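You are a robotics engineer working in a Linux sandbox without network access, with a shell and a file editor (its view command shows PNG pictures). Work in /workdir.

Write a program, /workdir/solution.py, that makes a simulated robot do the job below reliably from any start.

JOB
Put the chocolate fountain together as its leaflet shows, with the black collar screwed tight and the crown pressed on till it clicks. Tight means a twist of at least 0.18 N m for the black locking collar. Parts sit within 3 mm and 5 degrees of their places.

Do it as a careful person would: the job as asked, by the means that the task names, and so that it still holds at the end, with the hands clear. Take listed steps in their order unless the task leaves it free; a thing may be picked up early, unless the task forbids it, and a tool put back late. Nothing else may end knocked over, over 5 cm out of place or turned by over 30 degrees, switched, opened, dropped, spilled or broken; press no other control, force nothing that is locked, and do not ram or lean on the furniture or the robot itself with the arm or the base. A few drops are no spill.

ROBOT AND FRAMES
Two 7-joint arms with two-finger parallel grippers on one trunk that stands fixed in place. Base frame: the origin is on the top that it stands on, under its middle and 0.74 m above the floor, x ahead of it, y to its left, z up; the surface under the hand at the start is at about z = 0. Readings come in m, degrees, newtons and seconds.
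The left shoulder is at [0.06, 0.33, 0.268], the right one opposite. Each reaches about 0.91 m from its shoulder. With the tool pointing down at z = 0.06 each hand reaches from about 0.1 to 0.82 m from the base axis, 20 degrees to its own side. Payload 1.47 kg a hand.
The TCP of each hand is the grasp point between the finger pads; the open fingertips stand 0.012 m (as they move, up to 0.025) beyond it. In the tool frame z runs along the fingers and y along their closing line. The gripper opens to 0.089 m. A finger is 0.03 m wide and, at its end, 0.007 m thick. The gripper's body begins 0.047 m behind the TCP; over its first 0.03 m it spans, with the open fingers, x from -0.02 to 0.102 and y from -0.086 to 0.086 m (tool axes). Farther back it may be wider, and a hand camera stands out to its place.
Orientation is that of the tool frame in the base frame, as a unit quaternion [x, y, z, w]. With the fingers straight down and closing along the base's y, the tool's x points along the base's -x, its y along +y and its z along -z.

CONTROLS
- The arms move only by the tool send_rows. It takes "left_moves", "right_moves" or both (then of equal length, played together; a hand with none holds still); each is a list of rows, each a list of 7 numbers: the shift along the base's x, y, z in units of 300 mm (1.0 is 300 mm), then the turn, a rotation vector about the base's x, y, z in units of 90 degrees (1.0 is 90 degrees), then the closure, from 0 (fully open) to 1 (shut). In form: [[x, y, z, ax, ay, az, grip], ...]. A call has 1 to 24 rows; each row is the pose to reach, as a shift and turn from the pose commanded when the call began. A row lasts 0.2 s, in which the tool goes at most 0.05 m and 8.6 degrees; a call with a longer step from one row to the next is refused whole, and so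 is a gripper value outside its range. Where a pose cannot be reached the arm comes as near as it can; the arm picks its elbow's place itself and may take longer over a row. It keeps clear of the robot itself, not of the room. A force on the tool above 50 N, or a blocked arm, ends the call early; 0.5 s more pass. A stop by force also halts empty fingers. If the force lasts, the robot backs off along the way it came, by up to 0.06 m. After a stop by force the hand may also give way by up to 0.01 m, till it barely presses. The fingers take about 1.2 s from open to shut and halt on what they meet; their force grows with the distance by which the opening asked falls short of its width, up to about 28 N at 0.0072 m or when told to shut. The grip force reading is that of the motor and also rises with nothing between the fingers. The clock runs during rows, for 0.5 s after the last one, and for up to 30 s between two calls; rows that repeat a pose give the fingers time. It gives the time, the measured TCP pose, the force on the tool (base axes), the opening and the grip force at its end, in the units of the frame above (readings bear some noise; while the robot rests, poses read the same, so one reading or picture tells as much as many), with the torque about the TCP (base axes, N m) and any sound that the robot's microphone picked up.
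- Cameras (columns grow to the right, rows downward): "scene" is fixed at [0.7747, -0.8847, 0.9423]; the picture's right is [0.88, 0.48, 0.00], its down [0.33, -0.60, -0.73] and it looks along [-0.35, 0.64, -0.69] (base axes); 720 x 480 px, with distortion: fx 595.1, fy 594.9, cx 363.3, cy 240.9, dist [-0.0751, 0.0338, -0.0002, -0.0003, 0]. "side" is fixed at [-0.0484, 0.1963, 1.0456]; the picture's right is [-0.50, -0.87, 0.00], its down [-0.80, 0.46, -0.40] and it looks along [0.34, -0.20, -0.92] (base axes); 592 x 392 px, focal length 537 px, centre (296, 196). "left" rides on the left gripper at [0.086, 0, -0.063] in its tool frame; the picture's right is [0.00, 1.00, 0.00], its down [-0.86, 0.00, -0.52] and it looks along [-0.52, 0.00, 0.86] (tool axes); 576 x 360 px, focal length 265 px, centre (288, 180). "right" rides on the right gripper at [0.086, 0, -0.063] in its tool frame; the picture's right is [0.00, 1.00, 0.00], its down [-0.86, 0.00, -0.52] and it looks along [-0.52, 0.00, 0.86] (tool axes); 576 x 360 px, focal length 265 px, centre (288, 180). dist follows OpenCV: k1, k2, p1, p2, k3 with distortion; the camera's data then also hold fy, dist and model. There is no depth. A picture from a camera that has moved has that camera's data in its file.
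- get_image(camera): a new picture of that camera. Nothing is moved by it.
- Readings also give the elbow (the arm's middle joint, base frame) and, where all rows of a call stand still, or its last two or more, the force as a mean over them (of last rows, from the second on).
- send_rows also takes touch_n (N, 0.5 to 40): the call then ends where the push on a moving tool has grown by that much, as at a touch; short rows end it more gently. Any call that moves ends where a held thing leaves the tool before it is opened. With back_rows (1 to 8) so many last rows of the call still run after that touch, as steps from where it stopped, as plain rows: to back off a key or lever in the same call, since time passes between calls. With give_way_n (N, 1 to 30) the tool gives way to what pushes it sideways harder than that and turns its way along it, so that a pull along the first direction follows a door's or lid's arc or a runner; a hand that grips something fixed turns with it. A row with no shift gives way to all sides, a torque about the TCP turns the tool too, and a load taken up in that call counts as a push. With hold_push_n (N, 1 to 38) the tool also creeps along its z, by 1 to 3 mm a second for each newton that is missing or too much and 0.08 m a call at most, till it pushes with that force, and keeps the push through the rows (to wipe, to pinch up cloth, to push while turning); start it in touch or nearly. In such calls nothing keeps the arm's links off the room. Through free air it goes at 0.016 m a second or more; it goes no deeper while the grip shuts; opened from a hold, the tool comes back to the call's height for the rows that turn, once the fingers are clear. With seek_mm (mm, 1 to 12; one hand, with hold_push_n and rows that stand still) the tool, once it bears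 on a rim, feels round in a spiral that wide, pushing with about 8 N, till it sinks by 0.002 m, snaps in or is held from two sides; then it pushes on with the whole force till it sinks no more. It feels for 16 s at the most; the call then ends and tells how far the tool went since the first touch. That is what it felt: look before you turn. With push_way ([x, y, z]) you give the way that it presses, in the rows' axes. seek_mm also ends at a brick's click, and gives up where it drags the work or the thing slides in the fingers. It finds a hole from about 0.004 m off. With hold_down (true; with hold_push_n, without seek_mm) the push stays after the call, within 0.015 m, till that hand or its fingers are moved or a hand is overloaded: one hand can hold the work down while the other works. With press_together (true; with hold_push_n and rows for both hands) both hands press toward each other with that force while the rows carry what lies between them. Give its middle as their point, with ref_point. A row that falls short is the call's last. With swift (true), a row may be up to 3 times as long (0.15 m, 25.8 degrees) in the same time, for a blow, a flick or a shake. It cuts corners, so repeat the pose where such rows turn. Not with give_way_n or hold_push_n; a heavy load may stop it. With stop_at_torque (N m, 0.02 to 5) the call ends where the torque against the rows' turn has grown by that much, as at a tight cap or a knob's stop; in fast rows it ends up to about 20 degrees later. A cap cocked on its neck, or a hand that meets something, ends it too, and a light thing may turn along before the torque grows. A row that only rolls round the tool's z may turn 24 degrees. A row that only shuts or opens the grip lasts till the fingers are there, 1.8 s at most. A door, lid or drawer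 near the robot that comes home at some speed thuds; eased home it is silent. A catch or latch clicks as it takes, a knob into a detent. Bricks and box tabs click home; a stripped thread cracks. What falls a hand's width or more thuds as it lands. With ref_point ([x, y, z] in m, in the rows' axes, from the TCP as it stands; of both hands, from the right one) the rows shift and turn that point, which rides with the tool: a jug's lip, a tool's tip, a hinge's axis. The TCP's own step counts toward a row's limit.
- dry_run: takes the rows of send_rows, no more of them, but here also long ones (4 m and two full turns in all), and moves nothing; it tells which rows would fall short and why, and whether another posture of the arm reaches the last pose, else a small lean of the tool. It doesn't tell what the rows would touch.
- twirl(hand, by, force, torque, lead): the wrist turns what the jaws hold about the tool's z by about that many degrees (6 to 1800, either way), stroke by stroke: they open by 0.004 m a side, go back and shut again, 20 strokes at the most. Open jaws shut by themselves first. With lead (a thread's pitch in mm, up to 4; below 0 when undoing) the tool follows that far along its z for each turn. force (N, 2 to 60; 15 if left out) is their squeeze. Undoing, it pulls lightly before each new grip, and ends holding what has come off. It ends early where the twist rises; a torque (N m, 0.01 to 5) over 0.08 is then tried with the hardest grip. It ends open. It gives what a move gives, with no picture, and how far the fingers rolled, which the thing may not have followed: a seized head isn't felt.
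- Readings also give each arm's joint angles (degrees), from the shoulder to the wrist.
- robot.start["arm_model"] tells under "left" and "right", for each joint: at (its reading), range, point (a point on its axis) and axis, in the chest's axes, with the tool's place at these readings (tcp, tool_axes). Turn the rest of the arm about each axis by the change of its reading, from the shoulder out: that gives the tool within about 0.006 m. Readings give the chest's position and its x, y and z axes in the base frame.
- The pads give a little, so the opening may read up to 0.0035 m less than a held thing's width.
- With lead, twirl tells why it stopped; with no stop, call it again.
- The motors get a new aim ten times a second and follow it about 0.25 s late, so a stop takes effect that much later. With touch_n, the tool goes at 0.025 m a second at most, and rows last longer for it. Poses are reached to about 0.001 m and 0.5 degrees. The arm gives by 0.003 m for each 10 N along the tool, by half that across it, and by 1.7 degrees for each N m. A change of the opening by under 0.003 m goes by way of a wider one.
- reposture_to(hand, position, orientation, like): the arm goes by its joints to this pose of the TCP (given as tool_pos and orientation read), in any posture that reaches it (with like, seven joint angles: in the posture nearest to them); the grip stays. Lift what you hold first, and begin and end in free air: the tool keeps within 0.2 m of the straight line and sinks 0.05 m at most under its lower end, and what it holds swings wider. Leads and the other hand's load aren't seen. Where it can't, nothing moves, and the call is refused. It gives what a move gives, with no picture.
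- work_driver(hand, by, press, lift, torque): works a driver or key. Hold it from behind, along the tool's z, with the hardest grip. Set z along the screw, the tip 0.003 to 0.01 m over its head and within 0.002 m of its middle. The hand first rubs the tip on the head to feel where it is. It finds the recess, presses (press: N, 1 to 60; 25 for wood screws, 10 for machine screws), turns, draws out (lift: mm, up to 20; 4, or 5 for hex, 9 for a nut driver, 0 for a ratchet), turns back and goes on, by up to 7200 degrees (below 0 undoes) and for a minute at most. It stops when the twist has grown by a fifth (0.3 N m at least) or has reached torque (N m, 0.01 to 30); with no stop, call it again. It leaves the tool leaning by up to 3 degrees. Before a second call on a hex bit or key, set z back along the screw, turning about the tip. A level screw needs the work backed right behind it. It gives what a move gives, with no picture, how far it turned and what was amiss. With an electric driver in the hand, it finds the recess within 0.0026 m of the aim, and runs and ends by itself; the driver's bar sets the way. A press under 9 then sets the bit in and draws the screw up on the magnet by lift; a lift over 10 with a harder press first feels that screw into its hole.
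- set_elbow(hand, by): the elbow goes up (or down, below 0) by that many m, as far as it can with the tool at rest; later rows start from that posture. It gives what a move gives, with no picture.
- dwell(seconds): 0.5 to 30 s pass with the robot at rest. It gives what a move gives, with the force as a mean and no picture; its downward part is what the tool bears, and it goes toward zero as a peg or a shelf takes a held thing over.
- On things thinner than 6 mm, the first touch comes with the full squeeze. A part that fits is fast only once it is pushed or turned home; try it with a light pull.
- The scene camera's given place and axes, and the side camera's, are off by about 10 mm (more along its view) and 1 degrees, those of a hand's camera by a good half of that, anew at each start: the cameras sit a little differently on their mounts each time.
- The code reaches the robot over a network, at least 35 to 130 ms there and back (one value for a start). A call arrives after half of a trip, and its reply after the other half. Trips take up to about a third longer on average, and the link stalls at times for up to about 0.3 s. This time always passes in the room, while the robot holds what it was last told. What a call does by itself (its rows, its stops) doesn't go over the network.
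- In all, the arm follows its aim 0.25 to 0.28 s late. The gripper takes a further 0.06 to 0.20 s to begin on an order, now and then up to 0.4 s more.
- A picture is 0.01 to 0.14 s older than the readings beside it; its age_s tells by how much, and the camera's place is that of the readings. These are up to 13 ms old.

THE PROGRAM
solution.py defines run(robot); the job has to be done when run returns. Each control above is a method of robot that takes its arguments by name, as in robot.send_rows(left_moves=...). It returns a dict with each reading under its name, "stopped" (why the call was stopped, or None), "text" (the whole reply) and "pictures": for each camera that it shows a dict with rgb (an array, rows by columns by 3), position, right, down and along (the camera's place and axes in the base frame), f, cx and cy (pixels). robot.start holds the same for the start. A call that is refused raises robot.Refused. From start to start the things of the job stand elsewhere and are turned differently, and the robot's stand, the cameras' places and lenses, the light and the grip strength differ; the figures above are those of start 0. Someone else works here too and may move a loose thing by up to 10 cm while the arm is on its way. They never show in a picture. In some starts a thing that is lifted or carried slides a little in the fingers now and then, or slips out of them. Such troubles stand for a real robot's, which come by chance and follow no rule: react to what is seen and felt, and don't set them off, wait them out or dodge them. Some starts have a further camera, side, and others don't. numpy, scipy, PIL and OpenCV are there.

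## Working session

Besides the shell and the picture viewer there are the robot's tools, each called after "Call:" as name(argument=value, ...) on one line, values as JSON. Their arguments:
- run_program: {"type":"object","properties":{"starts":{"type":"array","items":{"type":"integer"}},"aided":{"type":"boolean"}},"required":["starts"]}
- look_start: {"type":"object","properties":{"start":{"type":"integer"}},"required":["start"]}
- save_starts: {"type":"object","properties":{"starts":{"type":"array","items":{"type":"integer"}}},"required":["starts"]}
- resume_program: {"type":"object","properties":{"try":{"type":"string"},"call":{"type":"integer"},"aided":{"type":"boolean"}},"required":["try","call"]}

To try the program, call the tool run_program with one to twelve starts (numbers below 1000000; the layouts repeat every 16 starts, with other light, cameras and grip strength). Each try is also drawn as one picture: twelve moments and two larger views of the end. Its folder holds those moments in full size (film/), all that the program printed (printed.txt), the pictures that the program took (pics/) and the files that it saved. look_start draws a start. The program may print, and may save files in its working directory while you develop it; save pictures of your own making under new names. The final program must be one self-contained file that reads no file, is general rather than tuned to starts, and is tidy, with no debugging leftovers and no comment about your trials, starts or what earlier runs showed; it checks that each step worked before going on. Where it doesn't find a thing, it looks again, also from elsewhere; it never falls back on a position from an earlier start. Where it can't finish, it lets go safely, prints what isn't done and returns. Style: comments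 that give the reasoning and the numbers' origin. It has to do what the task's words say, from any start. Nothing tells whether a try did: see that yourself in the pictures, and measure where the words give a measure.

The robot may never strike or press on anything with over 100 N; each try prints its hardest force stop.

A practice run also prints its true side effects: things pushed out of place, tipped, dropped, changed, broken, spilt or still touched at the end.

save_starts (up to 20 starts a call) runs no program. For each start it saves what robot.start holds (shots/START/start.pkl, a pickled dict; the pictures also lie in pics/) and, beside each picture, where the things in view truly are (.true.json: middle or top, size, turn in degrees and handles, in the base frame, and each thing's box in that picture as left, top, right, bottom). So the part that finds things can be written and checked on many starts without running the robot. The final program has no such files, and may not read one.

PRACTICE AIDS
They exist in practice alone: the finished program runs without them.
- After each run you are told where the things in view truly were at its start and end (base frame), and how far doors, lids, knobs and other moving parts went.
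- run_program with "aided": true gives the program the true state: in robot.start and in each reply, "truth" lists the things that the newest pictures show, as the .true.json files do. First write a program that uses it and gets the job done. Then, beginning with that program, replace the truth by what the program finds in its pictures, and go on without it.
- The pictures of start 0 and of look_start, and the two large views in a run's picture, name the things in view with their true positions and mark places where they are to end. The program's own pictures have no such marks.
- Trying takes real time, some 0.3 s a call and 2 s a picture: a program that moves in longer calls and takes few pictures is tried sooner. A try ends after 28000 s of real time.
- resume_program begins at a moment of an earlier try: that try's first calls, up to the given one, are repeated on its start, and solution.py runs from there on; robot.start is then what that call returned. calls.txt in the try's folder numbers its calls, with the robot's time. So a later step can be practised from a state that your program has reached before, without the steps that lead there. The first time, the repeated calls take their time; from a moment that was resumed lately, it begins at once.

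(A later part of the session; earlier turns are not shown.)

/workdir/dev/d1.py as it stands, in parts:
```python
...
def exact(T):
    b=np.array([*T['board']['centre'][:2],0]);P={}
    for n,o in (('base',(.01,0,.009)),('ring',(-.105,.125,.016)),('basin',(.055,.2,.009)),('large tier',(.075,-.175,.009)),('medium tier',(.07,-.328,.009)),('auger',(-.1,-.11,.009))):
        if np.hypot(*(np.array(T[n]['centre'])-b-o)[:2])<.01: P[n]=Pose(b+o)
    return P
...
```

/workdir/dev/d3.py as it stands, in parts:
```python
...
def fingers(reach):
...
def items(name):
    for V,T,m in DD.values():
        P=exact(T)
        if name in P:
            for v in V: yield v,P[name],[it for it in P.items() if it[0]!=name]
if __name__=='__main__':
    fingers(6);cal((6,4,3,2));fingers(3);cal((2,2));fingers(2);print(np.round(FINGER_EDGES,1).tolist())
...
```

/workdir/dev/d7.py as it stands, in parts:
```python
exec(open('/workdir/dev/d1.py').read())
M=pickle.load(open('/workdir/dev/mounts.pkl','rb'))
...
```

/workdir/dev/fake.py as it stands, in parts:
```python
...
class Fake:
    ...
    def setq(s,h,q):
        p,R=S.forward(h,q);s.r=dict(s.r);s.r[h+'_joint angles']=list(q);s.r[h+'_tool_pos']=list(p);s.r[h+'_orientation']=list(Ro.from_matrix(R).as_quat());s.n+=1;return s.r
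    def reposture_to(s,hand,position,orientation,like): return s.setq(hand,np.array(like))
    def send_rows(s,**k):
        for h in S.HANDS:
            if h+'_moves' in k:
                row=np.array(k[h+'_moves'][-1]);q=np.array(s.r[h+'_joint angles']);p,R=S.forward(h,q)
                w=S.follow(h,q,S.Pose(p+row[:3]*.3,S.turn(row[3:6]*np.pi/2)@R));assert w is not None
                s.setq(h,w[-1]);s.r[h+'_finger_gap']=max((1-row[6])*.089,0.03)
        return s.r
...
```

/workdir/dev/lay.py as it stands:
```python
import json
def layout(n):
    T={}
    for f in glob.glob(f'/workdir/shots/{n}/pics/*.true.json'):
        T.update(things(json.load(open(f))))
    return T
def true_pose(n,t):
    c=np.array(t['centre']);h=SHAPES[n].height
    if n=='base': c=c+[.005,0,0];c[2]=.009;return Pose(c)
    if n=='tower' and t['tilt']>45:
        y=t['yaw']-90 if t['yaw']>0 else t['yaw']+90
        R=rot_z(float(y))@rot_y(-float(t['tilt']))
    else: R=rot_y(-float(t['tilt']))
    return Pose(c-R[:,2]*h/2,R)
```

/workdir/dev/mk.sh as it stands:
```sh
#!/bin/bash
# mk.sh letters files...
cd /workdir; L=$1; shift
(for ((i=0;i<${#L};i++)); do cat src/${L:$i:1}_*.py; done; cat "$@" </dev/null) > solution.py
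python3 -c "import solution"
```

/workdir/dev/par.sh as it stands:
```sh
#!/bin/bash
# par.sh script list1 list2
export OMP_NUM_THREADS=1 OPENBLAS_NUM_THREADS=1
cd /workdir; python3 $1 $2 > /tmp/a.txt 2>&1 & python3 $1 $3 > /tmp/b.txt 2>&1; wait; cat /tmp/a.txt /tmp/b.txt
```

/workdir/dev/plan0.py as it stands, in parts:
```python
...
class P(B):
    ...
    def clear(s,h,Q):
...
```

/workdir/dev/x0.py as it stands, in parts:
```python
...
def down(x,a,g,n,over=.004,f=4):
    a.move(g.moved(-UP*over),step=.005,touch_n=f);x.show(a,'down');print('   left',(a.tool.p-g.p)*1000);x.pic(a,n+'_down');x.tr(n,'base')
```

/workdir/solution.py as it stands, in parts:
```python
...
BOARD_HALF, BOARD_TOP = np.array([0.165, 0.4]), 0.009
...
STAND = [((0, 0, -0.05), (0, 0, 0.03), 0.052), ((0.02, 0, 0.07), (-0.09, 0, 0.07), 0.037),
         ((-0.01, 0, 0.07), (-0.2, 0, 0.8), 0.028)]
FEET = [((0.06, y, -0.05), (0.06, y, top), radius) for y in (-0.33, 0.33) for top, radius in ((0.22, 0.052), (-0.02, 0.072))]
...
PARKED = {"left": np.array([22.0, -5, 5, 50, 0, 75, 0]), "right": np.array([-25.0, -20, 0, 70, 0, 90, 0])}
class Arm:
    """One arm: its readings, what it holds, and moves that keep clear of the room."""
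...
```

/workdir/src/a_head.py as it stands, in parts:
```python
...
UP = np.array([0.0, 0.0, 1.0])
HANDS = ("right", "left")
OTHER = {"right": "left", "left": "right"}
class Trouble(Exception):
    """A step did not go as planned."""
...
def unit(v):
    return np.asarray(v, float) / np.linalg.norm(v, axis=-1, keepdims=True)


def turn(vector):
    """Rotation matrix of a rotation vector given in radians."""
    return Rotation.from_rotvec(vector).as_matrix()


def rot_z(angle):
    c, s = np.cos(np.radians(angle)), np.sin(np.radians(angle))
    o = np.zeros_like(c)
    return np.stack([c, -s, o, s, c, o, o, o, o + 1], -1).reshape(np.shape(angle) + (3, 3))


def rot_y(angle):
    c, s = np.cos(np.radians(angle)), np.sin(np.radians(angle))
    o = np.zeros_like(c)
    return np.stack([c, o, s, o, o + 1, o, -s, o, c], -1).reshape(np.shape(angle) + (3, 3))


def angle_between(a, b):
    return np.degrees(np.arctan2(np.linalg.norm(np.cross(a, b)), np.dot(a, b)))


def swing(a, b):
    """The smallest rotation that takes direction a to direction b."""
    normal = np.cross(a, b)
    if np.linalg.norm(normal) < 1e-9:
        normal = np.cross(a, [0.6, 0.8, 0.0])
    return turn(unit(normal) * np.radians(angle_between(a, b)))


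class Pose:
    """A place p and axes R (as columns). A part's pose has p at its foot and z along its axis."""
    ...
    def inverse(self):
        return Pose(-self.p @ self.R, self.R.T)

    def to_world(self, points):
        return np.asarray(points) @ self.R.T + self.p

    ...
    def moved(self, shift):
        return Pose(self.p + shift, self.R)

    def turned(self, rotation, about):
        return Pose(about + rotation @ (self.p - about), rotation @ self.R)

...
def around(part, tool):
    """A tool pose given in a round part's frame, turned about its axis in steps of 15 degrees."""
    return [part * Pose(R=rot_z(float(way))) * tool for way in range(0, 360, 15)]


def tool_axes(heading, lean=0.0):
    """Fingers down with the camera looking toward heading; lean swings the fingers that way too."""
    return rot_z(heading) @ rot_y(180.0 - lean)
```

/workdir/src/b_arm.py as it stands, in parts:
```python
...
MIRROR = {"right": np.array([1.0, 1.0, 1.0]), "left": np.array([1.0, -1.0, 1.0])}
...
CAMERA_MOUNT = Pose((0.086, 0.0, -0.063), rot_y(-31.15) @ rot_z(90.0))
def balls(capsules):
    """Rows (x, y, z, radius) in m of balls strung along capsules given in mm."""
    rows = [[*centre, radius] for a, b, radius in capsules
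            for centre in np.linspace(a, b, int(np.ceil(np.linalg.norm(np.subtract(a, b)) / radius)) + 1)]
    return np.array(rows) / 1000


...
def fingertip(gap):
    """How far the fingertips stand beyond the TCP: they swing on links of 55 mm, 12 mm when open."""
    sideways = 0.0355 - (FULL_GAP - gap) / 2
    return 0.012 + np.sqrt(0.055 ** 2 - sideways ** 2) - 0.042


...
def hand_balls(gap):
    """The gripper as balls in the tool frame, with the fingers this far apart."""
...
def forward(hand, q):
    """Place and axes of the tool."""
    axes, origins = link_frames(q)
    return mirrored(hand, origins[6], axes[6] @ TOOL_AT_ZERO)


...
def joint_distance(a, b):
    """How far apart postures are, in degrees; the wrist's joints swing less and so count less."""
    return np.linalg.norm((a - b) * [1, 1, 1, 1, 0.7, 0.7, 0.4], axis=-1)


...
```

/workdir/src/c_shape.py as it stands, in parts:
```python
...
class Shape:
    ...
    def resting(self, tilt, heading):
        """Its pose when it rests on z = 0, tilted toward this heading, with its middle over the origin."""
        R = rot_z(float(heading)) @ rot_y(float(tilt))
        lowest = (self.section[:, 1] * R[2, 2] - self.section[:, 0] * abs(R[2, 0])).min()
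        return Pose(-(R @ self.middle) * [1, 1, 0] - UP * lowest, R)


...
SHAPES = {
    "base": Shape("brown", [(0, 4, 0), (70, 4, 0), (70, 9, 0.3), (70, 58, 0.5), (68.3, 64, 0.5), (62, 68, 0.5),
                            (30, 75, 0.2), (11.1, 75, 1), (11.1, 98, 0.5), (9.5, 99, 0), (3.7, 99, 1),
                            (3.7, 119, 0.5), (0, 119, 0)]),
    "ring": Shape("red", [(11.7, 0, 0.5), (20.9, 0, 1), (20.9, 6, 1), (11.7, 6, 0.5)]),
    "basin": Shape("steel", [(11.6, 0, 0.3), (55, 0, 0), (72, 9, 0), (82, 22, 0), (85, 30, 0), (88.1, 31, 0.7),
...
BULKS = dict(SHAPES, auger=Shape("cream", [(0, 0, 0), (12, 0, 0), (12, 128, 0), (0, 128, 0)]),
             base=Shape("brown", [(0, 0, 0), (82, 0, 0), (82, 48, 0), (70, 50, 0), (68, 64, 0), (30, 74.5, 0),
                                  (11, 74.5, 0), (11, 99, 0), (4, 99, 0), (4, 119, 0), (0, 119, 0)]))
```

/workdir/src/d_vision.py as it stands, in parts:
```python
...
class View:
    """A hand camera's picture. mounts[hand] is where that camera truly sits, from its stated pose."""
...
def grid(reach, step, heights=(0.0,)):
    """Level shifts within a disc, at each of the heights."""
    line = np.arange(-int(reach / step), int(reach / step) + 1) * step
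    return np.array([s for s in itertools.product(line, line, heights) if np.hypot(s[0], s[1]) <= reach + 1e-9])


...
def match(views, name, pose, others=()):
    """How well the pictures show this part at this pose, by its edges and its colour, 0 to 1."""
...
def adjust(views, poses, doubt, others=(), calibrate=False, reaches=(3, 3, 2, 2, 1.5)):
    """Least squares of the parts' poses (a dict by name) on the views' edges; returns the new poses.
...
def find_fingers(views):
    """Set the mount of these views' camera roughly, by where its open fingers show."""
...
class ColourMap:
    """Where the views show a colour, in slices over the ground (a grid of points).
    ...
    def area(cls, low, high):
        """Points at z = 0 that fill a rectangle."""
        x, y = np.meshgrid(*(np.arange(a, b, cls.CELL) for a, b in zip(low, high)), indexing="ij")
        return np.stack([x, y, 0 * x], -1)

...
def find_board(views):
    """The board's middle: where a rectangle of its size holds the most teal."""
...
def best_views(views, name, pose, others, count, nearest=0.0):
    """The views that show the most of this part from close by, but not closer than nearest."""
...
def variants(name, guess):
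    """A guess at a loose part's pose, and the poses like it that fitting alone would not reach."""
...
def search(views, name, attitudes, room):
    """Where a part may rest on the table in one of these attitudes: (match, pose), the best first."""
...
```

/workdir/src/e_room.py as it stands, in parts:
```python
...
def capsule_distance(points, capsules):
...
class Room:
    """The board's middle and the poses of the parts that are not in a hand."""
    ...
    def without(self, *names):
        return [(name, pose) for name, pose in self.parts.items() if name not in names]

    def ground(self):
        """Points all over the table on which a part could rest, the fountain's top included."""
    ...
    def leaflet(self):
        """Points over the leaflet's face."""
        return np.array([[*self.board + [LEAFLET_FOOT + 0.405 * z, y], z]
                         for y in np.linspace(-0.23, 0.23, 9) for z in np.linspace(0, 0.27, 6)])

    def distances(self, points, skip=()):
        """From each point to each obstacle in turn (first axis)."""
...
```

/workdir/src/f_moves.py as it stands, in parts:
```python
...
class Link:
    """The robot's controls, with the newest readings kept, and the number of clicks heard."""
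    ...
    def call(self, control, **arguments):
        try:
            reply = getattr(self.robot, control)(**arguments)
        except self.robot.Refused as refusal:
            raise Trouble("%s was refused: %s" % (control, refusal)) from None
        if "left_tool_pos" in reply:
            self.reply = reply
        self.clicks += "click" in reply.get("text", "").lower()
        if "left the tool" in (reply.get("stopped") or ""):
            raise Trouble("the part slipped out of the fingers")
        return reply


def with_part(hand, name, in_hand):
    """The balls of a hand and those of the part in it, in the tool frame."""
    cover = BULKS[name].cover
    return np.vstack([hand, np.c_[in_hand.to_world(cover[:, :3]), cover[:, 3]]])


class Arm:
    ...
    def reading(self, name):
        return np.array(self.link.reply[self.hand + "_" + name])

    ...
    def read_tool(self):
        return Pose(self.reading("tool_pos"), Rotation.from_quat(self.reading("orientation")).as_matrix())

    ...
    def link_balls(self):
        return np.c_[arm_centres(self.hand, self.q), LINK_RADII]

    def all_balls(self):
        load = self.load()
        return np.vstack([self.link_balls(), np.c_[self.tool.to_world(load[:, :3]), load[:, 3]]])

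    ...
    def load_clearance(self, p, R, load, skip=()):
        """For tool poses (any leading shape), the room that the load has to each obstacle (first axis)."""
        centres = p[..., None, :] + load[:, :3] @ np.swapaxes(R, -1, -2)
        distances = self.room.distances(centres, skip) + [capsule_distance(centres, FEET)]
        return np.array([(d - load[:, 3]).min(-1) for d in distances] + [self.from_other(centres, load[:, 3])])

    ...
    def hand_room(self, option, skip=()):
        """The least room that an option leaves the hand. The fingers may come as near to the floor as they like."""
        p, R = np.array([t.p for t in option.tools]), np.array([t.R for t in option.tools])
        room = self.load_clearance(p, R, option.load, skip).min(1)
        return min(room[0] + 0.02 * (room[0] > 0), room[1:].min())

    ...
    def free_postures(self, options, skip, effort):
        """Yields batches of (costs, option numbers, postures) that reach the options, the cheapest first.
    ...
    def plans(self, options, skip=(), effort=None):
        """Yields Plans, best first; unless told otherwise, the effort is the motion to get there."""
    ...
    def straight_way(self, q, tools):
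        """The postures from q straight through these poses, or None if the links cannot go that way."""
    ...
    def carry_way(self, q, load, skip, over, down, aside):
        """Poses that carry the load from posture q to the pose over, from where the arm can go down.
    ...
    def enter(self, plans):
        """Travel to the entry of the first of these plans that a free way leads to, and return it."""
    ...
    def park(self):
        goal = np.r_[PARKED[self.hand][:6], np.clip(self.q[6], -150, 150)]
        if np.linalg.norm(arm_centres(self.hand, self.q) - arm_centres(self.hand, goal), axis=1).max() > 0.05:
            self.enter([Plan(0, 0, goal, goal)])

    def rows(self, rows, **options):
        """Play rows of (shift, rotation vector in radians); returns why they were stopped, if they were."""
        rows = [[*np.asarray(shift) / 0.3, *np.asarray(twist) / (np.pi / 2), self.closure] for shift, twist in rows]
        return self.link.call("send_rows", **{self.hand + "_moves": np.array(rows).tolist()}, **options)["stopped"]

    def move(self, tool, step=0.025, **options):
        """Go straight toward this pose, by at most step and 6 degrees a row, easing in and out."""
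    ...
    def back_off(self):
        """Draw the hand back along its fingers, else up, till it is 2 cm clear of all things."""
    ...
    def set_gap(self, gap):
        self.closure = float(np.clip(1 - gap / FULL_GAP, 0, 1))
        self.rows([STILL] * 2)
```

```bash
cd /workdir && cat > src/g_scout.py <<'E'


# ----------------------------------------------------------------------------- finding the parts

# Large parts first: once found, they mask the pictures for the smaller ones of their colour.
SEARCH_ORDER = ("basin", "large tier", "medium tier", "small tier", "tower", "auger", "ring", "crown", "collar")
# Three views from 0.42 m cover the right arm's side of the table; the left arm's are their mirror images.
SURVEY = np.array([(0.42, -0.28, 0), (0.12, -0.2, 0), (0.33, 0.03, 0)])
TALLEST = 0.17  # the tower standing on the board, and 1 cm


def attitudes_of(name, fallen):
    """The attitudes in which a part is laid out, or else the others in which it can come to rest."""
    shape = SHAPES[name]
    if name in ("tower", "auger"):  # the tower lies with its narrow end 4 degrees down
        lying = [shape.resting(94 if name == "tower" else 90, heading) for heading in range(0, 360, 15)]
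        return lying if fallen != (name == "tower") else [Pose()]
    if not fallen:
        return [Pose()]
    return [shape.resting(180, 0)] + [shape.resting(90, heading) for heading in range(0, 360, 30)]


def viewpoints(target, distance, elevation, unlike, load):
    """Options to see the target from about this elevation, and from another side than the eyes in unlike."""
    chance = np.random.default_rng(len(unlike))
    heading, side, lean, across, upward = chance.uniform((0, -25, -70, -0.3, -0.3), (360, 25, 60, 0.3, 0.05), (900, 5)).T
    axes = rot_z(heading + 90) @ rot_y(side) @ rot_z(-90.0) @ rot_y(180 - lean)
    # The target may lie off the picture's middle (across, upward), but not down among the fingers.
    sights = (axes @ CAMERA_MOUNT.R @ unit(np.c_[across, upward, np.ones(900)])[..., None])[..., 0]
    costs = 4 * np.abs(np.degrees(np.arcsin(-sights[:, 2])) - elevation) + 60 * np.hypot(across, upward)
    for eye in unlike:
        costs += 4 * np.maximum(55 - np.degrees(np.arccos(np.clip(sights @ unit(target - eye), -1, 1))), 0)
    line = target - sights[:, None] * np.linspace(0.04, distance, 12)[:, None]
    costs += 200 * (capsule_distance(line, STAND + FEET).min(1) < 0.015)
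    places = target - sights * distance - axes @ CAMERA_MOUNT.p
    return [Option(costs[i], [Pose(places[i], axes[i])], load) for i in np.argsort(costs)[:350]]


class Scout:
    """Finds the parts with the hand cameras, and keeps their poses in the room."""

    def __init__(self, arms, room):
        self.arms, self.room = arms, room
        self.mounts = {hand: Pose() for hand in HANDS}
        self.seen = collections.defaultdict(list)  # for each part, the views that showed it where it is
        self.last_place = {}

    def picture(self, arm):
        time.sleep(0.3)  # a picture is up to 0.14 s old, and the arm has only just come to rest
        picture = arm.link.call("get_image", camera=arm.hand)["pictures"][arm.hand]
        view = View(picture, arm.hand, arm.gap, np.vstack([arm.link_balls(), arm.other.all_balls(), FIXED_BALLS]), self.mounts)
        arm.biases.append(np.r_[view.tool.p - arm.read_tool.p,
                                Rotation.from_matrix(view.tool.R @ arm.read_tool.R.T).as_rotvec()])
        return view

    def look(self, arm, target, distance, elevation, unlike=()):
        """A view of the target from another side than the views in unlike."""
        arm.other.park()
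        arm.enter(arm.plans(viewpoints(target, distance, elevation, [view.eye.p for view in unlike], arm.load())))
        return self.picture(arm)

    def arm_for(self, target):
        return self.arms["left" if target[1] > 0 else "right"]

    def survey(self):
        """Look over the table, calibrate both cameras, and find the board and all parts."""
        room, views = self.room, []
        room.unknown = TALLEST
        for hand in ("left", "right"):
            views += [self.look(self.arms[hand], target * MIRROR[hand], 0.42, 80) for target in SURVEY]
            find_fingers(views[-len(SURVEY):])
        room.board = find_board(views)
        base = next(ColourMap(views, "brown", room.ground(), [room.leaflet()]).places("base", [Pose()], 1), None)
        if base is None:
            raise Trouble("the fountain's base is not in sight")
        # The base, seen from three sides, tells how each camera sits on its mount.
        base = Pose([*base.p[:2], BOARD_TOP])
        for hand in ("right", "left"):
            for _ in range(3):
                earlier = [view for view in views[2 * len(SURVEY):] if view.hand == hand]
                views.append(self.look(self.arms[hand], base.p + UP * 0.08, 0.26, 50, earlier))
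            own = [view for view in views if view.hand == hand]
            base = fit(own, "base", [base], grid(0.016, 0.002), LEVEL_SHIFT)
            base = adjust(own, {"base": base}, LEVEL_SHIFT, calibrate=True, reaches=(8, 6, 4, 3, 2, 2))["base"]
        room.parts["base"], doubtful = base, []
        for name in SEARCH_ORDER:
            found = search(views, name, attitudes_of(name, False), room)
            if found and found[0][0] > LIKELY:
                room.parts[name] = found[0][1]
            if not found or found[0][0] < CERTAIN:
                doubtful.append(name)
            if name == "medium tier":
                self.calibrate(views)
        for name, pose in room.parts.items():
            self.seen[name] = best_views(views, name, pose, room.without(name), 3)
        for name in doubtful:
            if name not in room.parts or not self.inspect(name):
                self.find(name)
        room.unknown = 0.0

    def calibrate(self, views):
        """Refine the cameras' mounts on all parts that stand flat on the board: they lie far apart."""
        flat = {name: Pose([*pose.p[:2], BOARD_TOP]) for name, pose in self.room.parts.items()
                if angle_between(pose.axis, UP) < 4 and abs(pose.p[2] - BOARD_TOP) < 0.005}
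        self.room.parts.update(adjust(views, flat, LEVEL_SHIFT, calibrate=True, reaches=(4, 3, 2, 2)))

    def forget(self, name, place=None):
        pose = self.room.parts.pop(name, None)
        self.last_place[name] = pose.p if place is None and pose else place
        self.seen[name] = []

    def confirm(self, name, view, hidden_by=()):
        """Whether this view shows the part about where it is thought to be; if so, its pose is refined."""
        pose, others = self.room.parts[name], self.room.without(name) + list(hidden_by)
        alone = fit([view], name, [pose], grid(0.007, 0.001), ANY_WAY, others)
        if match([view], name, alone, others) < CERTAIN:
            other = fit([view], name, variants(name, pose), grid(0.016, 0.0015), ANY_WAY, others)
            alone = max(alone, other, key=lambda found: match([view], name, found, others))
        score = match([view], name, alone, others)
        if score < LIKELY:
            return False
        # Earlier views tell its depth better than one view does, unless it has moved since.
        views = self.seen[name][-3:] + [view]
        pose = adjust(views, {name: alone}, ANY_WAY, others, reaches=(4, 3, 2, 2, 1.5))[name]
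        if match([view], name, pose, others) < score - 0.06:
            views, pose = [view], alone
        self.seen[name], self.room.parts[name] = views, pose
        if angle_between(pose.axis, UP) < 4:  # nearly level on the table or the board means exactly so
            middle = pose.to_world(SHAPES[name].middle)
            for floor in (0.0, BOARD_TOP):
                if abs(pose.p[2] - floor) < 0.003:
                    self.room.parts.update(adjust(views, {name: Pose([*middle[:2], floor])}, LEVEL_SHIFT, others))
        return True

    def inspect(self, name):
        """Go and see closely whether a part is where it is thought to be; it is forgotten if it is not."""
        middle, views = self.room.parts[name].to_world(SHAPES[name].middle), []
        for elevation in (65, 50):
            distance = max(0.2, self.room.unknown + 0.1)
            views.append(self.look(self.arm_for(middle), middle, distance, elevation, views))
            if self.confirm(name, views[-1]):
                return True
        self.forget(name)
        return False

    def find(self, name):
        """Look for a part: round its last place, then all over the table, then all over it from other sides."""
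        room, last, views = self.room, self.last_place.get(name), []
        rounds = [[(self.arms[hand], target * MIRROR[hand], distance, elevation) for hand in HANDS for target in SURVEY]
                  for distance, elevation in ((0.36, 80), (0.36, 55))]
        if last is not None:
            rounds.insert(0, [(self.arm_for(last), last * [1, 1, 0], 0.33, elevation) for elevation in (80, 55)])
        before, room.unknown = room.unknown, max(room.unknown, min(SHAPES[name].height + 0.02, TALLEST))
        try:
            for looks in rounds:
                for look in looks:
                    views.append(self.look(*look, unlike=views[-1:]))
                found = [item for fallen in (False, True) for item in search(views, name, attitudes_of(name, fallen), room)]
                for score, pose in sorted(found, key=lambda item: -item[0])[:2]:
                    if score > LIKELY - 0.05:
                        room.parts[name], self.seen[name] = pose, best_views(views, name, pose, room.without(name), 3)
                        if self.inspect(name):
                            return
        finally:
            room.unknown = before
        raise Trouble("the %s is nowhere to be seen" % name)

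    def measure_held(self, arm):
        """Measure how the part sits in the fingers. It may have slid along the pads, or turned between them."""
        view, name = self.picture(arm), arm.held
        pose, others = view.tool * arm.in_hand, self.room.without(name)
        doubt, (x, y, z) = ANY_WAY / 3, view.tool.R.T
        near = adjust([view], {name: pose}, doubt, others, reaches=(5, 4, 3, 2, 2, 1.5))[name]
        if match([view], name, near, others) < CERTAIN + 0.1:
            pads = view.tool.to_world(UP * (fingertip(arm.gap) - 0.008))
            guesses = [pose.turned(turn(y * np.radians(angle)), pads) for angle in range(-30, 31, 5)]
            far = fit([view], name, guesses, grid(0.012, 0.001)[:, :2] @ [x, z], doubt, others)
            if match([view], name, far, others) > match([view], name, near, others) + 0.03:
                near = far
        arm.in_hand = view.tool.inverse() * near
        return view
E
cat > src/h_job.py <<'E'


# ---------------------------------------------------------------------------------------- grips

# The tool's pose in the part's frame, the width between the pads, their opening beforehand, the hand as balls.
Grip = collections.namedtuple("Grip", "cost pose width opening load")


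def make_grips(cost, pose, width):
    """A grip with 8 mm of room at each finger, and a dearer one with 4 mm for parts that lie close together."""
    return [Grip(cost + extra, pose, width, width + 2 * room, np.vstack([hand_balls(width + 2 * room), hand_balls(width)]))
            for extra, room in ((0, 0.008), (80, 0.004))]


def band_grips(radius, low, leans, cost=0.0):
    """Grips on a band of this radius (mm), with the pads' lowest corner at height low (mm).

    Leans are from the part's axis, with the camera uppermost; the first one is liked best.
    """
    grips = []
    for lean in leans:
        # The corner lies so far from the axis that the pad meets the band within 2 mm above it.
        slope = np.tan(np.radians(np.clip(lean, 1, 89)))
        aside = np.clip(2 / slope - 2 * slope, -min(13, radius - 4), 15)
        axes, corner = tool_axes(0.0, -float(lean)), np.array([-0.015, 0, fingertip(radius / 500)])
        grips += make_grips(cost + abs(lean - leans[0]), Pose(np.array([aside, 0, low]) / 1000 - axes @ corner, axes), radius / 500)
    return grips


def rim_grips():
    """The basin is too wide for the fingers, so they pinch 22 mm of its wall, which slants by 31.5 degrees."""
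    axes = rot_y(31.5) @ rot_z(90.0) @ rot_y(180.0)
    pose = Pose(np.array([0.085, 0, 0.0318]) + axes[:, 2] * (0.022 - fingertip(0.007)), axes)
    return [grip for way in (0.0, 180.0) for grip in make_grips(0, pose * Pose(R=rot_z(way)), 0.007)[:1]]


GRIPS = {
    "ring": band_grips(20.9, 1.5, (0, 15, 30)),
    "basin": rim_grips(),
    "collar": band_grips(17.6, 3, (0, 15, 30, 45)),
    "auger": band_grips(12, 88, (0, 30)) + band_grips(12, 70, (60, 90), 80),
    "tower": (band_grips(18.2, 86, (75, 60, 90)) + band_grips(20.8, 48, (75, 90), 15)
              + band_grips(15.6, 121, (0, 25, 50), 15) + band_grips(23.5, 6, (90,), 40)),
    # Tiers are held by their necks. The lower a tier's seat, the more the hand must lean to pass the tower.
    "large tier": band_grips(25.3, 20.5, (55, 65, 45)),
    "medium tier": band_grips(22.7, 19.5, (35, 20, 50)),
    "small tier": band_grips(20.2, 17.5, (0, 20, 35, 50)),
    "crown": band_grips(26.9, 6, (0, 20, 40)),
}

# -------------------------------------------------------------------------------------- the job

# In the leaflet's order: how high each part's foot sits over the base's foot, as felt on lowering it.
SEATS = {"ring": 0.075, "basin": 0.081, "collar": 0.084, "auger": 0.100, "tower": 0.084,
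         "large tier": 0.1135, "medium tier": 0.1525, "small tier": 0.190, "crown": 0.222}
# The collar first rests on its thread, 3 turns of 2 mm up; the crown on its catch.
LOOSE = {"collar": 0.006, "crown": 0.0}
PITCH = 0.002
TIGHT = 0.25  # N m: the 0.18 that is asked for, and three times the reading's noise

# A place to put a part, how far over it the part arrives, and how far to the side of it it rises to that height.
Goal = collections.namedtuple("Goal", "pose rise aside")


class Job:
    def __init__(self, robot):
        # Until the board is found, it is taken to lie where it brings the leaflet and the fridge nearest.
        self.link, self.room = Link(robot), Room((0.325, -0.05))
        self.arms = {hand: Arm(self.link, hand, self.room) for hand in HANDS}
        for hand, arm in self.arms.items():
            arm.other = self.arms[OTHER[hand]]
        self.scout = Scout(self.arms, self.room)
        self.mounted, self.stubs, self.grip = ["base"], [], None

    # ---------------------------------------------------------------------------------- places

    @property
    def guide(self):
        """The part that shows the fountain's axis best."""
        return [name for name in self.mounted if name in ("base", "basin", "tower")][-1]

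    def seat(self, name):
        axis = self.room.parts[self.guide].to_world(SHAPES[self.guide].middle)
        return Pose([*axis[:2], BOARD_TOP + SEATS[name]])

    def seat_goal(self, name):
        """The part arrives 18 mm over the fountain's top, and rises to there 25 mm outside the basin."""
        pose = self.seat(name).moved(UP * LOOSE.get(name, 0))
        top = max(self.room.parts[other].p[2] + SHAPES[other].height for other in self.mounted)
        return Goal(pose, top + 0.018 - pose.p[2], SHAPES["basin"].radius + SHAPES[name].radius + 0.025)

    def is_placed(self, name):
        """Whether the part was last seen at its seat, or as high over it as it rests before it is fastened."""
        pose, middle = self.room.parts[name], SHAPES[name].middle
        off = pose.to_world(middle) - self.seat(name).to_world(middle)
        return (np.hypot(*off[:2]) < 0.0028 and -0.0028 < off[2] < 0.0028 + LOOSE.get(name, 0)
                and angle_between(pose.axis, UP) < 4.5)

    def spare_goals(self, name):
        """Free places on the board to set a part down, the roomiest first; long parts are laid flat."""
        attitudes = attitudes_of(name, name == "auger")[::3]
        spots = ColourMap.area(self.room.board - BOARD_HALF, self.room.board + BOARD_HALF)[::8, ::8].reshape(-1, 3)
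        found = []
        for attitude, spot in itertools.product(attitudes, spots):
            pose = attitude.moved(spot + UP * BOARD_TOP)
            points = pose.to_world(BULKS[name].cover[:, :3])
            if (self.room.floor(points) > 0).all():
                room = min(np.min(self.room.distances(points, [name])[1:]),
                           np.linalg.norm(points[:, None, :2] - self.stubs, axis=-1).min() - 0.025)
                found.append((min(room, 0.05) - 0.05 * np.linalg.norm(spot[:2] - self.room.board), room, pose))
        return [Goal(pose, 0.03, 0.0) for _, room, pose in sorted(found, key=lambda item: -item[0]) if room > 0.015]

    # -------------------------------------------------------------------------------- planning

    def landings(self, arm, name, grip, goal):
        """The ways to hold the part over the goal: options, and free (costs, option numbers, postures); or None."""
        options = [Option(0, [tool.moved(UP * rise) for rise in np.linspace(0, goal.rise, 6)], grip.load)
                   for tool in around(goal.pose, grip.pose)]
        batches = list(arm.free_postures(options, [name], lambda q, _: 0))
        return (options, *(np.concatenate(column)[::5] for column in zip(*batches))) if batches else None

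    def way_over(self, arm, q, name, grip, goal, landings):
        """The poses that carry the part from posture q to over the goal, or None."""
        options, costs, numbers, ends = landings
        load = with_part(hand_balls(grip.width), name, grip.pose.inverse())
        middle = (Pose(*forward(arm.hand, q)) * grip.pose.inverse()).to_world(SHAPES[name].middle)
        toward = (middle - goal.pose.p) * [1, 1, 0]
        aside = toward * min(1, goal.aside / (np.linalg.norm(toward) + 1e-9))
        for number in list(dict.fromkeys(numbers[np.argsort(costs + 0.7 * joint_distance(ends, q))]))[:4]:
            way = arm.carry_way(q, load, [name], options[number].tools[-1], options[number].tools[0], aside)
            if way:
                return way
        return None

    def picks(self, arm, name, goal):
        """Yields (plan, option, grip) for picking the part up so that this arm can take it to the goal."""
        pose, options, owners, landings = self.room.parts[name], [], [], {}
        back = 0.06 if pose.p[2] < 0.15 else 0.1  # high on the fountain the fingers must also pass the tower
        for k, grip in enumerate(GRIPS[name]):
            own = [Option(grip.cost, [tool, tool.moved(-tool.axis * back / 2), tool.moved(-tool.axis * back)], grip.load)
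                   for tool in around(pose, grip.pose)]
            own = [option for option in own if arm.hand_room(option, [name]) > 0]
            if own:
                if grip.pose not in landings:
                    landings[grip.pose] = self.landings(arm, name, grip, goal)
                if landings[grip.pose]:
                    options, owners = options + own, owners + [k] * len(own)

        def effort(q, which):
            total, owner = 0.25 * joint_distance(q, arm.q), np.array(owners)[which]
            for k in set(owner):
                _, costs, _, ends = landings[GRIPS[name][k].pose]
                total[owner == k] += (costs + 0.7 * joint_distance(q[owner == k, None], ends)).min(1)
            return total

        for plan in itertools.islice(arm.plans(options, [name], effort), 12):
            grip = GRIPS[name][owners[plan.option]]
            if self.way_over(arm, plan.posture, name, grip, goal, landings[grip.pose]):
                yield plan, options[plan.option], grip

    def best_pick(self, name, goal):
        """The cheaper of the two arms' best picks as (arm, plan, option, grip), or None."""
        found = [(arm, *pick) for arm in self.arms.values() for pick in itertools.islice(self.picks(arm, name, goal), 1)]
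        return min(found, key=lambda pick: pick[1].cost, default=None)

    def choose(self, name):
        """A goal and a pick for the part: straight to its seat, else to a place from where that can be done."""
        for arm in self.arms.values():
            arm.park()
        goal, pose = self.seat_goal(name), self.room.parts[name]
        pick = self.best_pick(name, goal)
        if pick:
            return goal, pick
        for spare in self.spare_goals(name)[:12]:
            self.room.parts[name] = spare.pose
            onward = self.best_pick(name, goal)
            self.room.parts[name] = pose
            pick = onward and self.best_pick(name, spare)
            if pick:
                return spare, pick
        self.scout.forget(name)
        raise Trouble("neither arm can take the %s from where it lies" % name)

    # -------------------------------------------------------------------------------- handling

    def reach_round(self, arm, name, plan, option, grip):
        """Bring the open fingers round a part, after a last look at it."""
        planned, middle = self.room.parts[name], SHAPES[name].middle
        arm.enter([plan])
        arm.set_gap(grip.opening)
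        if not self.scout.confirm(name, self.scout.picture(arm)):
            self.scout.forget(name)
            raise Trouble("the %s is not where it was" % name)
        pose = self.room.parts[name]
        shift = pose.to_world(middle) - planned.to_world(middle)
        tools = [tool.turned(swing(planned.axis, pose.axis), planned.to_world(middle)).moved(shift) for tool in option.tools]
        if (angle_between(planned.axis, pose.axis) > 15 or arm.straight_way(arm.q, tools[::-1]) is None
                or arm.hand_room(option._replace(tools=tools), [name]) < -0.001):
            raise Trouble("the %s lies otherwise than it seemed" % name)
        arm.go(tools[1])
        arm.move(tools[0], step=0.005, touch_n=5)
        if np.linalg.norm(arm.tool.p - tools[0].p) > 0.004:
            raise Trouble("the fingers met something at the %s" % name)

    def pick(self, arm, name, plan, option, grip):
        self.grip = grip
        self.reach_round(arm, name, plan, option, grip)
        arm.set_gap(0)
        # The pads give by up to 3.5 mm.
        if not -0.0045 < arm.gap - grip.width < 0.002:
            self.scout.forget(name)
            raise Trouble("the fingers closed to %.0f mm on the %s" % (1000 * arm.gap, name))
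        arm.held, arm.in_hand = name, grip.pose.inverse()
        self.scout.forget(name)

    def carry(self, arm, goal):
        grip = self.grip._replace(pose=arm.in_hand.inverse())
        landings = self.landings(arm, arm.held, grip, goal)
        way = landings and self.way_over(arm, arm.q, arm.held, grip, goal, landings)
        if not way:
            raise Trouble("there is no free way for the %s" % arm.held)
        for tool in way:
            arm.go(tool)

    @staticmethod
    def tool_for(arm, pose):
        """The nearest tool pose that puts the held part at this pose."""
        part = arm.tool * arm.in_hand
        return Pose(pose.p, swing(part.axis, pose.axis) @ part.R) * arm.in_hand.inverse()

    def lower(self, arm, goal):
        """Lower the held part by feel; returns how far short of the goal it stopped."""
        self.scout.measure_held(arm)
        tool = self.tool_for(arm, goal.pose)
        arm.go(tool.moved(UP * (goal.rise - 0.008)))
        arm.move(tool.moved(-UP * 0.005), step=0.005, touch_n=4)
        return arm.tool.p[2] - tool.p[2]

    def insert(self, arm, name):
        """Lower the part onto its seat; if it is caught on a rim, feel for the way down."""
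        goal = self.seat_goal(name)
        for _ in range(3):
            short = self.lower(arm, goal)
            if short > 0.003:
                arm.rows([STILL] * 2, hold_push_n=8, seek_mm=5, push_way=[0, 0, -1])
                short = (arm.tool * arm.in_hand).p[2] - goal.pose.p[2]
                if short > 0.003:
                    arm.move(arm.tool.moved(-UP * (short + 0.005)), step=0.005, touch_n=4)
                    short = (arm.tool * arm.in_hand).p[2] - goal.pose.p[2]
            if short < 0.003:
                return
            arm.go(arm.tool.moved(UP * (goal.rise - short)))
        raise Trouble("the %s does not go down" % name)

    def release(self, arm):
        """Let go, draw back, and look where the part has ended."""
        name, self.room.parts[arm.held] = arm.held, arm.tool * arm.in_hand
        arm.held = None
        arm.set_gap(self.grip.opening)
        arm.back_off()
        view = self.scout.picture(arm)
        self.scout.confirm(self.guide, view)
        if not self.scout.confirm(name, view):
            self.scout.inspect(name)

    def transfer(self, name):
        goal, (arm, *pick) = self.choose(name)
        self.pick(arm, name, *pick)
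        self.carry(arm, goal)
        if goal.aside:
            self.insert(arm, name)
            if name == "crown":
                self.press(arm)
        else:
            self.lower(arm, goal)
        self.release(arm)

    def press(self, arm):
        for _ in range(10):
            arm.rows([(-UP * 0.0015, np.zeros(3))] * 3)
            if self.link.clicks or arm.reading("wrist_force")[2] > 30:
                break

    def tighten(self):
        """Screw the collar down, and feel that it is tight."""
        for arm in self.arms.values():
            arm.park()
        grip, seat = band_grips(17.6, 4, (0,))[0], self.seat("collar")
        options = [Option(0, [tool, tool.moved(UP * 0.03), tool.moved(UP * 0.06)], grip.load)
                   for tool in around(self.room.parts["collar"], grip.pose)]
        # The last joint makes the strokes, so it should stand in the middle of its range.
        found = [(arm, plan) for arm in self.arms.values() for plan in itertools.islice(
            arm.plans(options, ["collar"], lambda q, _: 0.3 * joint_distance(q, arm.q) + np.abs(q[:, 6])), 1)]
        if not found:
            raise Trouble("neither arm reaches the collar")
        arm, plan = min(found, key=lambda item: item[1].cost)
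        self.grip = grip
        self.reach_round(arm, "collar", plan, options[plan.option], grip)
        for _ in range(4):
            arm.go(Pose([*self.room.parts["collar"].to_world(SHAPES["collar"].middle)[:2], max(arm.tool.p[2], (seat * grip.pose).p[2] + PITCH)],
                        swing(arm.tool.axis, -UP) @ arm.tool.R))
            if self.link.call("twirl", hand=arm.hand, by=720, force=15, torque=TIGHT, lead=1000 * PITCH)["stopped"]:
                break
        arm.set_gap(0)
        twist = 0.0
        for _ in range(8):
            arm.rows([(np.zeros(3), arm.tool.axis * np.radians(1.5))] * 4)
            twist = -arm.reading("wrist_torque") @ arm.tool.axis
            if twist > TIGHT:
                break
        arm.set_gap(grip.opening)
        arm.back_off()
        view = self.scout.picture(arm)
        self.scout.confirm(self.guide, view)
        self.scout.seen["collar"] = []
        if not self.scout.confirm("collar", view) or self.room.parts["collar"].p[2] > seat.p[2] + 0.0028 or twist < 0.21:
            raise Trouble("the collar is not tight (%.2f N m)" % twist)

    def recover(self):
        """After a mishap: set down what is still held, and get the open hands clear."""
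        for arm in self.arms.values():
            if arm.held:
                arm.rows([STILL] * 3)
            if arm.held and arm.gap < self.grip.width - 0.006:
                self.scout.forget(arm.held, (arm.tool * arm.in_hand).p)
                arm.held = None
            if arm.held:
                goal = self.spare_goals(arm.held)[0]
                self.carry(arm, goal)
                self.lower(arm, goal)
                self.release(arm)
            if arm.closure == 1:
                arm.set_gap(self.grip.opening)
            if arm.load_clearance(arm.tool.p, arm.tool.R, arm.load()).min() < 0.015:
                arm.back_off()

    def mount(self, name):
        """Bring one part to its seat and fasten it, starting afresh after each mishap."""
        for _ in range(8):
            try:
                if name not in self.room.parts:
                    self.scout.find(name)
                if not self.is_placed(name):
                    self.transfer(name)
                if name in self.room.parts and self.is_placed(name):
                    if name == "collar":
                        self.tighten()
                    self.mounted.append(name)
                    return
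            except Trouble as trouble:
                print("While fitting the %s: %s." % (name, trouble))
                self.recover()
        raise Trouble("the %s could not be fitted" % name)

    def assemble(self):
        self.scout.survey()
        # The ring's pedestal and the auger's peg stay on the board.
        self.stubs = np.array([self.room.parts[name].p[:2] for name in ("ring", "auger")])
        for name in SEATS:
            self.mount(name)
        for arm in self.arms.values():
            arm.park()


def run(robot):
    job = Job(robot)
    try:
        job.assemble()
    except Trouble as trouble:
        print("Not done, as %s: %s." % (trouble, ", ".join(name for name in SEATS if name not in job.mounted)))
E
cat > dev/hooks.py <<'E'


# ---- development hooks: log to files, never steer
import pickle, traceback, os
np.set_printoptions(precision=1, suppress=True, linewidth=200)
NAMES={'black locking collar':'collar','brown crown cup':'crown','chocolate fountain base':'base','cream auger':'auger','large steel tier':'large tier','medium steel tier':'medium tier','small steel tier':'small tier','red sealing ring':'ring','steel chocolate basin':'basin','stepped steel tower':'tower','teal fountain board':'board','chocolate fountain leaflet':'leaflet'}
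TR={};SHOTS=[];LOGF=[];CTX={'clock':0,'n':0,'depth':0,'job':None,'cpu':time.process_time()}
def note(*a):
    if not LOGF: LOGF.append(open('log.txt','w'))
    print('%5.0f'%CTX['clock'],'  '*CTX['depth'],*a,file=LOGF[0],flush=True)
def err(name,pose):
    t=TR.get(name)
    if pose is None: return 'none'+(' true %s t%s'%(t['centre'],t['tilt']) if t else '')
    m=pose.to_world(SHAPES[name].middle);s='at %s tilt %.1f'%(m*1000,angle_between(pose.axis,UP))
    if t:
        c=np.array(t['centre'])
        if name=='base': c=c+.005*np.array([np.cos(np.radians(t['yaw']+90)),np.sin(np.radians(t['yaw']+90)),0])
        s+=' ERR %s dt %.0f'%((m-c)*1000,angle_between(pose.axis,UP)-t['tilt'])+(' (old)' if t['n']!=CTX['pic'] else '')
    return s
_call=Link.call
def _logged(self,control,**k):
    CTX['n']+=1;before=self.reply;raw=getattr(self.robot,control);got={}
    class R:
        Refused=self.robot.Refused
        def __getattr__(s,n):
            def f(**kk): got['r']=raw(**kk);return got['r']
            return f
    robot,self.robot=self.robot,R()
    try: return _call(self,control,**k)
    finally:
        self.robot=robot;r=got.get('r')
        if r is None: note('REFUSED',control)
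        else:
            CTX['clock']=r.get('clock',CTX['clock'])
            if r.get('truth'):
                CTX['pic']=CTX['n'];t=r['truth'];t=t['things'] if isinstance(t,dict) else t
                if control=='get_image':
                    for x in t:
                        n=NAMES.get(x['name'],x['name']);o=TR.get(n);job=CTX['job']
                        if o and job and n in job.room.parts and o.get('free') and np.linalg.norm(np.subtract(o['centre'],x['centre']))>.004: note('MOVED',n,o['centre'],'->',x['centre'],'tilt',x['tilt'])
                        TR[n]=dict(x,n=CTX['n'],free=job and n in job.room.parts)
            extra={a:b for a,b in r.items() if not a.startswith(('left_','right_','chest','left joints','right joints')) and a not in('pictures','text','truth','clock','stopped','arm_model')}
            h=k.get('hand') or ('left' if 'left_moves' in k else 'right')
            opts={a:b for a,b in k.items() if a not in('left_moves','right_moves','hand','position','orientation','like','camera')}
            if control!='get_image':
                q=np.array(r[h+'_joint angles']);F=np.array(r[h+'_wrist_force'])
                if extra or r['stopped'] or opts or np.abs(F).max()>6 or os.environ.get('ALL') or ('like' in k and np.abs(q-k['like']).max()>20):
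                    note('.',CTX['n'],control,h,opts,'p',np.array(r[h+'_tool_pos'])*1000,'F',F,'T',np.array(r[h+'_wrist_torque'])*100,'gap %.1f'%(r[h+'_finger_gap']*1000),extra or '',(r['stopped'] or '')[:70],np.round(q-k['like']) if 'like' in k else '')
Link.call=_logged
def wrap(cls,meth,after=None,show=True):
    f=getattr(cls,meth)
    def g(self,*a,**k):
        names=[x if isinstance(x,str) else x.hand for x in a if isinstance(x,(str,Arm))]
        if show: note(meth,*names);CTX['depth']+=1
        t=time.process_time()
        try: r=f(self,*a,**k)
        except Trouble as e: note('TROUBLE in',meth,e);raise
        finally:
            if show: CTX['depth']-=1
        if after: after(self,r,time.process_time()-t,*a,**k)
        return r
    setattr(cls,meth,g)
def _pic(s,v,t,arm):
    P=lambda p:(p.p,p.R)
    SHOTS.append(dict(n=CTX['n'],clock=CTX['clock'],hand=v.hand,gap=v.gap,balls=np.float32(v.robot_balls),png=cv2.imencode('.png',v.rgb)[1],stated=P(v.stated),f=v.focal,c=v.centre,
        mounts={h:P(m) for h,m in s.mounts.items()},truth=dict(TR),parts={n:P(p) for n,p in s.room.parts.items()},board=s.room.board,held=arm.held,in_hand=P(arm.in_hand) if arm.held else None,q=arm.q,qo=arm.other.q));v.number=len(SHOTS)-1
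wrap(Scout,'picture',_pic,False)
def _survey(s,r,t):
    note('cpu %.0f'%t,'mounts',[(m.p*1000,Rotation.from_matrix(m.R).as_rotvec()*1000) for m in s.mounts.values()])
    for n,p in s.room.parts.items(): note('  ',n,err(n,p))
wrap(Scout,'survey',_survey);wrap(Scout,'inspect');wrap(Scout,'find')
wrap(Scout,'confirm',lambda s,r,t,name,view,hidden_by=():note('confirm',name,'#%d'%view.number,r,'m %.2f'%match([view],name,s.room.parts[name],s.room.without(name)),'views',len(s.seen[name]),err(name,s.room.parts[name])),False)
def _held(s,v,t,arm):
    p=v.tool*arm.in_hand;g=CTX['job'].grip.pose;nom=v.tool*g.inverse();m=SHAPES[arm.held].middle
    note('held',arm.held,'#%d'%v.number,'m %.2f'%match([v],arm.held,p,s.room.without(arm.held)),'slide',(p.to_world(m)-nom.to_world(m))@v.tool.R*1000,np.degrees(np.cross(nom.axis,p.axis)@v.tool.R),err(arm.held,p))
wrap(Scout,'measure_held',_held,False)
def _choose(s,r,t,name):
    goal,(arm,plan,option,grip)=r
    note('chose',arm.hand,'cost %.0f'%plan.cost,'lean %.0f'%angle_between(grip.pose.axis,-UP),'width %.1f open %.1f'%(grip.width*1000,grip.opening*1000),'q',np.round(plan.posture),'goal',goal.pose.p*1000,'cpu %.0f'%t)
wrap(Job,'choose',_choose,False)
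wrap(Job,'pick',lambda s,r,t,arm,*a:note('gripped gap %.1f'%(arm.gap*1000),'F',arm.reading('wrist_force')),False)
wrap(Job,'carry',lambda s,r,t,arm,*a:note('carried gap %.1f'%(arm.gap*1000),'q',np.round(arm.q),'F',arm.reading('wrist_force')),False)
wrap(Job,'lower',lambda s,r,t,*a:note('lowered short %.1f'%(r*1000)),False)
for _m in ('mount','tighten','recover','press'): wrap(Job,_m)
_run=run
def run(robot):
    init=Job.__init__
    def i(s,r): init(s,r);CTX['job']=s
    Job.__init__=i
    try: _run(robot)
    except Exception: note(traceback.format_exc());print('CRASH')
    note('END calls',CTX['n'],'pics',len(SHOTS),'cpu %.0f'%(time.process_time()-CTX['cpu']))
    pickle.dump(SHOTS,open('shots.pkl','wb'))
E
dev/mk.sh abcdefgh dev/hooks.py && cat > dev/t2.py <<'E'
# offline: plans for all parts from the true layouts
exec(open('/workdir/dev/d1.py').read().replace("'abcde'","'abcdefgh'"))
class Stub:
    class Refused(Exception): pass
    def __init__(s):
        s.start={}
        for h in HANDS:
            q=PARKED[h].copy();q[6]=-140;p,R=forward(h,q);s.start.update({h+'_joint angles':q,h+'_tool_pos':p,h+'_orientation':Rotation.from_matrix(R).as_quat(),h+'_finger_gap':.088})
def setup(n):
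    T=layout(n);job=Job(Stub());job.room.board=np.array(T['board']['centre'][:2]);P=job.room.parts
    for k in ['base',*SEATS]: P[k]=true_pose(k,T[k])
    P.update(exact(T));job.stubs=np.array([P[k].p[:2] for k in ('ring','auger')]);return job,T
if __name__=='__main__':
  for n in map(int,sys.argv[1:]):
    job,T=setup(n);out=[];t0=time.time()
    for name in SEATS:
        t=time.time()
        try:
            goal,(arm,plan,option,grip)=job.choose(name)
            out.append('%s %s%.0f l%.0f w%.0f%s%s %.0fs'%(name[:3],arm.hand[0],plan.cost,angle_between(grip.pose.axis,-UP),grip.width*1000,'n'*int(grip.opening-grip.width<.01),'' if goal.aside else ' STAGE',time.time()-t))
        except Trouble as e: out.append(name+' FAIL')
        job.room.parts[name]=job.seat(name);job.mounted.append(name)
    print(n,' | '.join(out),flush=True)
E
dev/par.sh dev/t2.py "0 1" "2 3"
```

```text
0 rin r123 l0 w42 3s | bas l46 l32 w7 2s | col r112 l0 w35 4s | aug l41 l0 w24 2s | tower FAIL | lar r98 l55 w51 3s | med r107 l35 w45 3s | sma l139 l0 w40 3s | cro r126 l20 w54 7s
1 rin r126 l0 w42 3s | bas l53 l32 w7 2s | col l351 l45 w35 21s | aug l46 l0 w24 3s | tower FAIL | lar r107 l55 w51 3s | med r112 l35 w45 3s | sma r137 l50 w40 STAGE 26s | cro r117 l0 w54 2s
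2 rin r129 l0 w42 4s | bas l50 l32 w7 1s | col r164 l30 w35 8s | aug l39 l0 w24 3s | tow r116 l60 w36 5s | lar r106 l55 w51 2s | med r144 l50 w45 STAGE 64s | sma l163 l35 w40 9s | cro r140 l40 w54 STAGE 97s
3 rin r123 l0 w42 2s | bas l46 l32 w7 3s | col r105 l0 w35 6s | aug l41 l0 w24 3s | tow l133 l60 w36 6s | lar r98 l55 w51 3s | med r107 l35 w45 3s | sma l159 l50 w40 8s | cro r239 l40 w54 14s
```

```bash
cd /workdir && cat > dev/t3.py <<'E'
exec(open('/workdir/dev/t2.py').read().split("if __name__")[0])
n=int(sys.argv[1]);name=sys.argv[2]
job,T=setup(n)
for k in SEATS:
    if k==name: break
    job.room.parts[k]=job.seat(k);job.mounted.append(k)
goal=job.seat_goal(name);pose=job.room.parts[name]
for arm in job.arms.values():
    for grip in GRIPS[name][::2]:
        own=[Option(grip.cost,[t,t.moved(-t.axis*.03),t.moved(-t.axis*.06)],grip.load) for t in around(pose,grip.pose)]
        hr=[arm.hand_room(o,[name]) for o in own];ok=[o for o,h in zip(own,hr) if h>0]
        B=list(arm.free_postures(ok,[name],lambda q,w:0)) if ok else []
        L=job.landings(arm,name,grip,goal)
        t=time.time();W=[(round(p.cost),job.way_over(arm,p.posture,name,grip,goal,L) is not None) for p in itertools.islice(arm.plans(ok,[name],lambda q,w:(L[1]+.7*joint_distance(q[:,None],L[3])).min(1)),4)] if L else None
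        print(arm.hand,'lean %.0f w %.0f'%(angle_between(grip.pose.axis,-UP),grip.width*1000),'hand ok',len(ok),'max room %.3f'%max(hr),'postures',sum(len(b[0]) for b in B),'landings',L and (len(L[1]),round(L[1].min())),W,'%.1fs'%(time.time()-t))
E
export OMP_NUM_THREADS=1; python3 dev/t3.py 0 tower > /tmp/a.txt & python3 dev/t3.py 2 "medium tier" > /tmp/b.txt; wait; cat /tmp/a.txt /tmp/b.txt
```

```text
right lean 75 w 36 hand ok 1 max room 0.005 postures 0 landings (44, 52) [] 0.0s
right lean 60 w 36 hand ok 1 max room 0.003 postures 0 landings (87, 52) [] 0.0s
right lean 90 w 36 hand ok 1 max room 0.009 postures 0 landings (26, 51) [] 0.0s
right lean 75 w 42 hand ok 2 max room 0.021 postures 0 landings (43, 37) [] 0.0s
right lean 90 w 42 hand ok 3 max room 0.028 postures 0 landings None None 0.0s
right lean 0 w 31 hand ok 0 max room -0.050 postures 0 landings (147, 69) [] 0.0s
right lean 25 w 31 hand ok 0 max room -0.045 postures 0 landings (107, 69) [] 0.0s
right lean 50 w 31 hand ok 0 max room -0.003 postures 0 landings (110, 69) [] 0.0s
right lean 90 w 47 hand ok 3 max room 0.031 postures 9 landings None None 0.0s
left lean 75 w 36 hand ok 1 max room 0.005 postures 4 landings (21, 52) [(277, False)] 0.5s
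left lean 60 w 36 hand ok 1 max room 0.003 postures 0 landings (49, 52) [] 0.0s
left lean 90 w 36 hand ok 1 max room 0.009 postures 15 landings (10, 51) [] 0.0s
left lean 75 w 42 hand ok 2 max room 0.017 postures 10 landings (22, 37) [(143, False), (153, False), (161, False)] 1.6s
left lean 90 w 42 hand ok 2 max room 0.022 postures 20 landings None None 0.0s
left lean 0 w 31 hand ok 0 max room -0.050 postures 0 landings (121, 69) [] 0.0s
left lean 25 w 31 hand ok 0 max room -0.045 postures 0 landings (88, 69) [] 0.0s
left lean 50 w 31 hand ok 0 max room -0.003 postures 0 landings (76, 69) [] 0.0s
left lean 90 w 47 hand ok 2 max room 0.024 postures 58 landings None None 0.0s
right lean 35 w 45 hand ok 15 max room 0.043 postures 16 landings (112, 63) [(260, False), (261, False), (264, False), (266, False)] 1.2s
right lean 20 w 45 hand ok 20 max room 0.042 postures 12 landings (119, 63) [] 0.1s
right lean 50 w 45 hand ok 16 max room 0.043 postures 178 landings (95, 63) [(165, False), (166, False), (168, False), (168, False)] 2.1s
left lean 35 w 45 hand ok 0 max room -0.015 postures 0 landings (84, 63) [] 0.0s
left lean 20 w 45 hand ok 0 max room -0.017 postures 0 landings (97, 63) [] 0.0s
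left lean 50 w 45 hand ok 13 max room 0.021 postures 161 landings (65, 63) [(116, False), (118, False), (127, False), (130, False)] 4.8s
```

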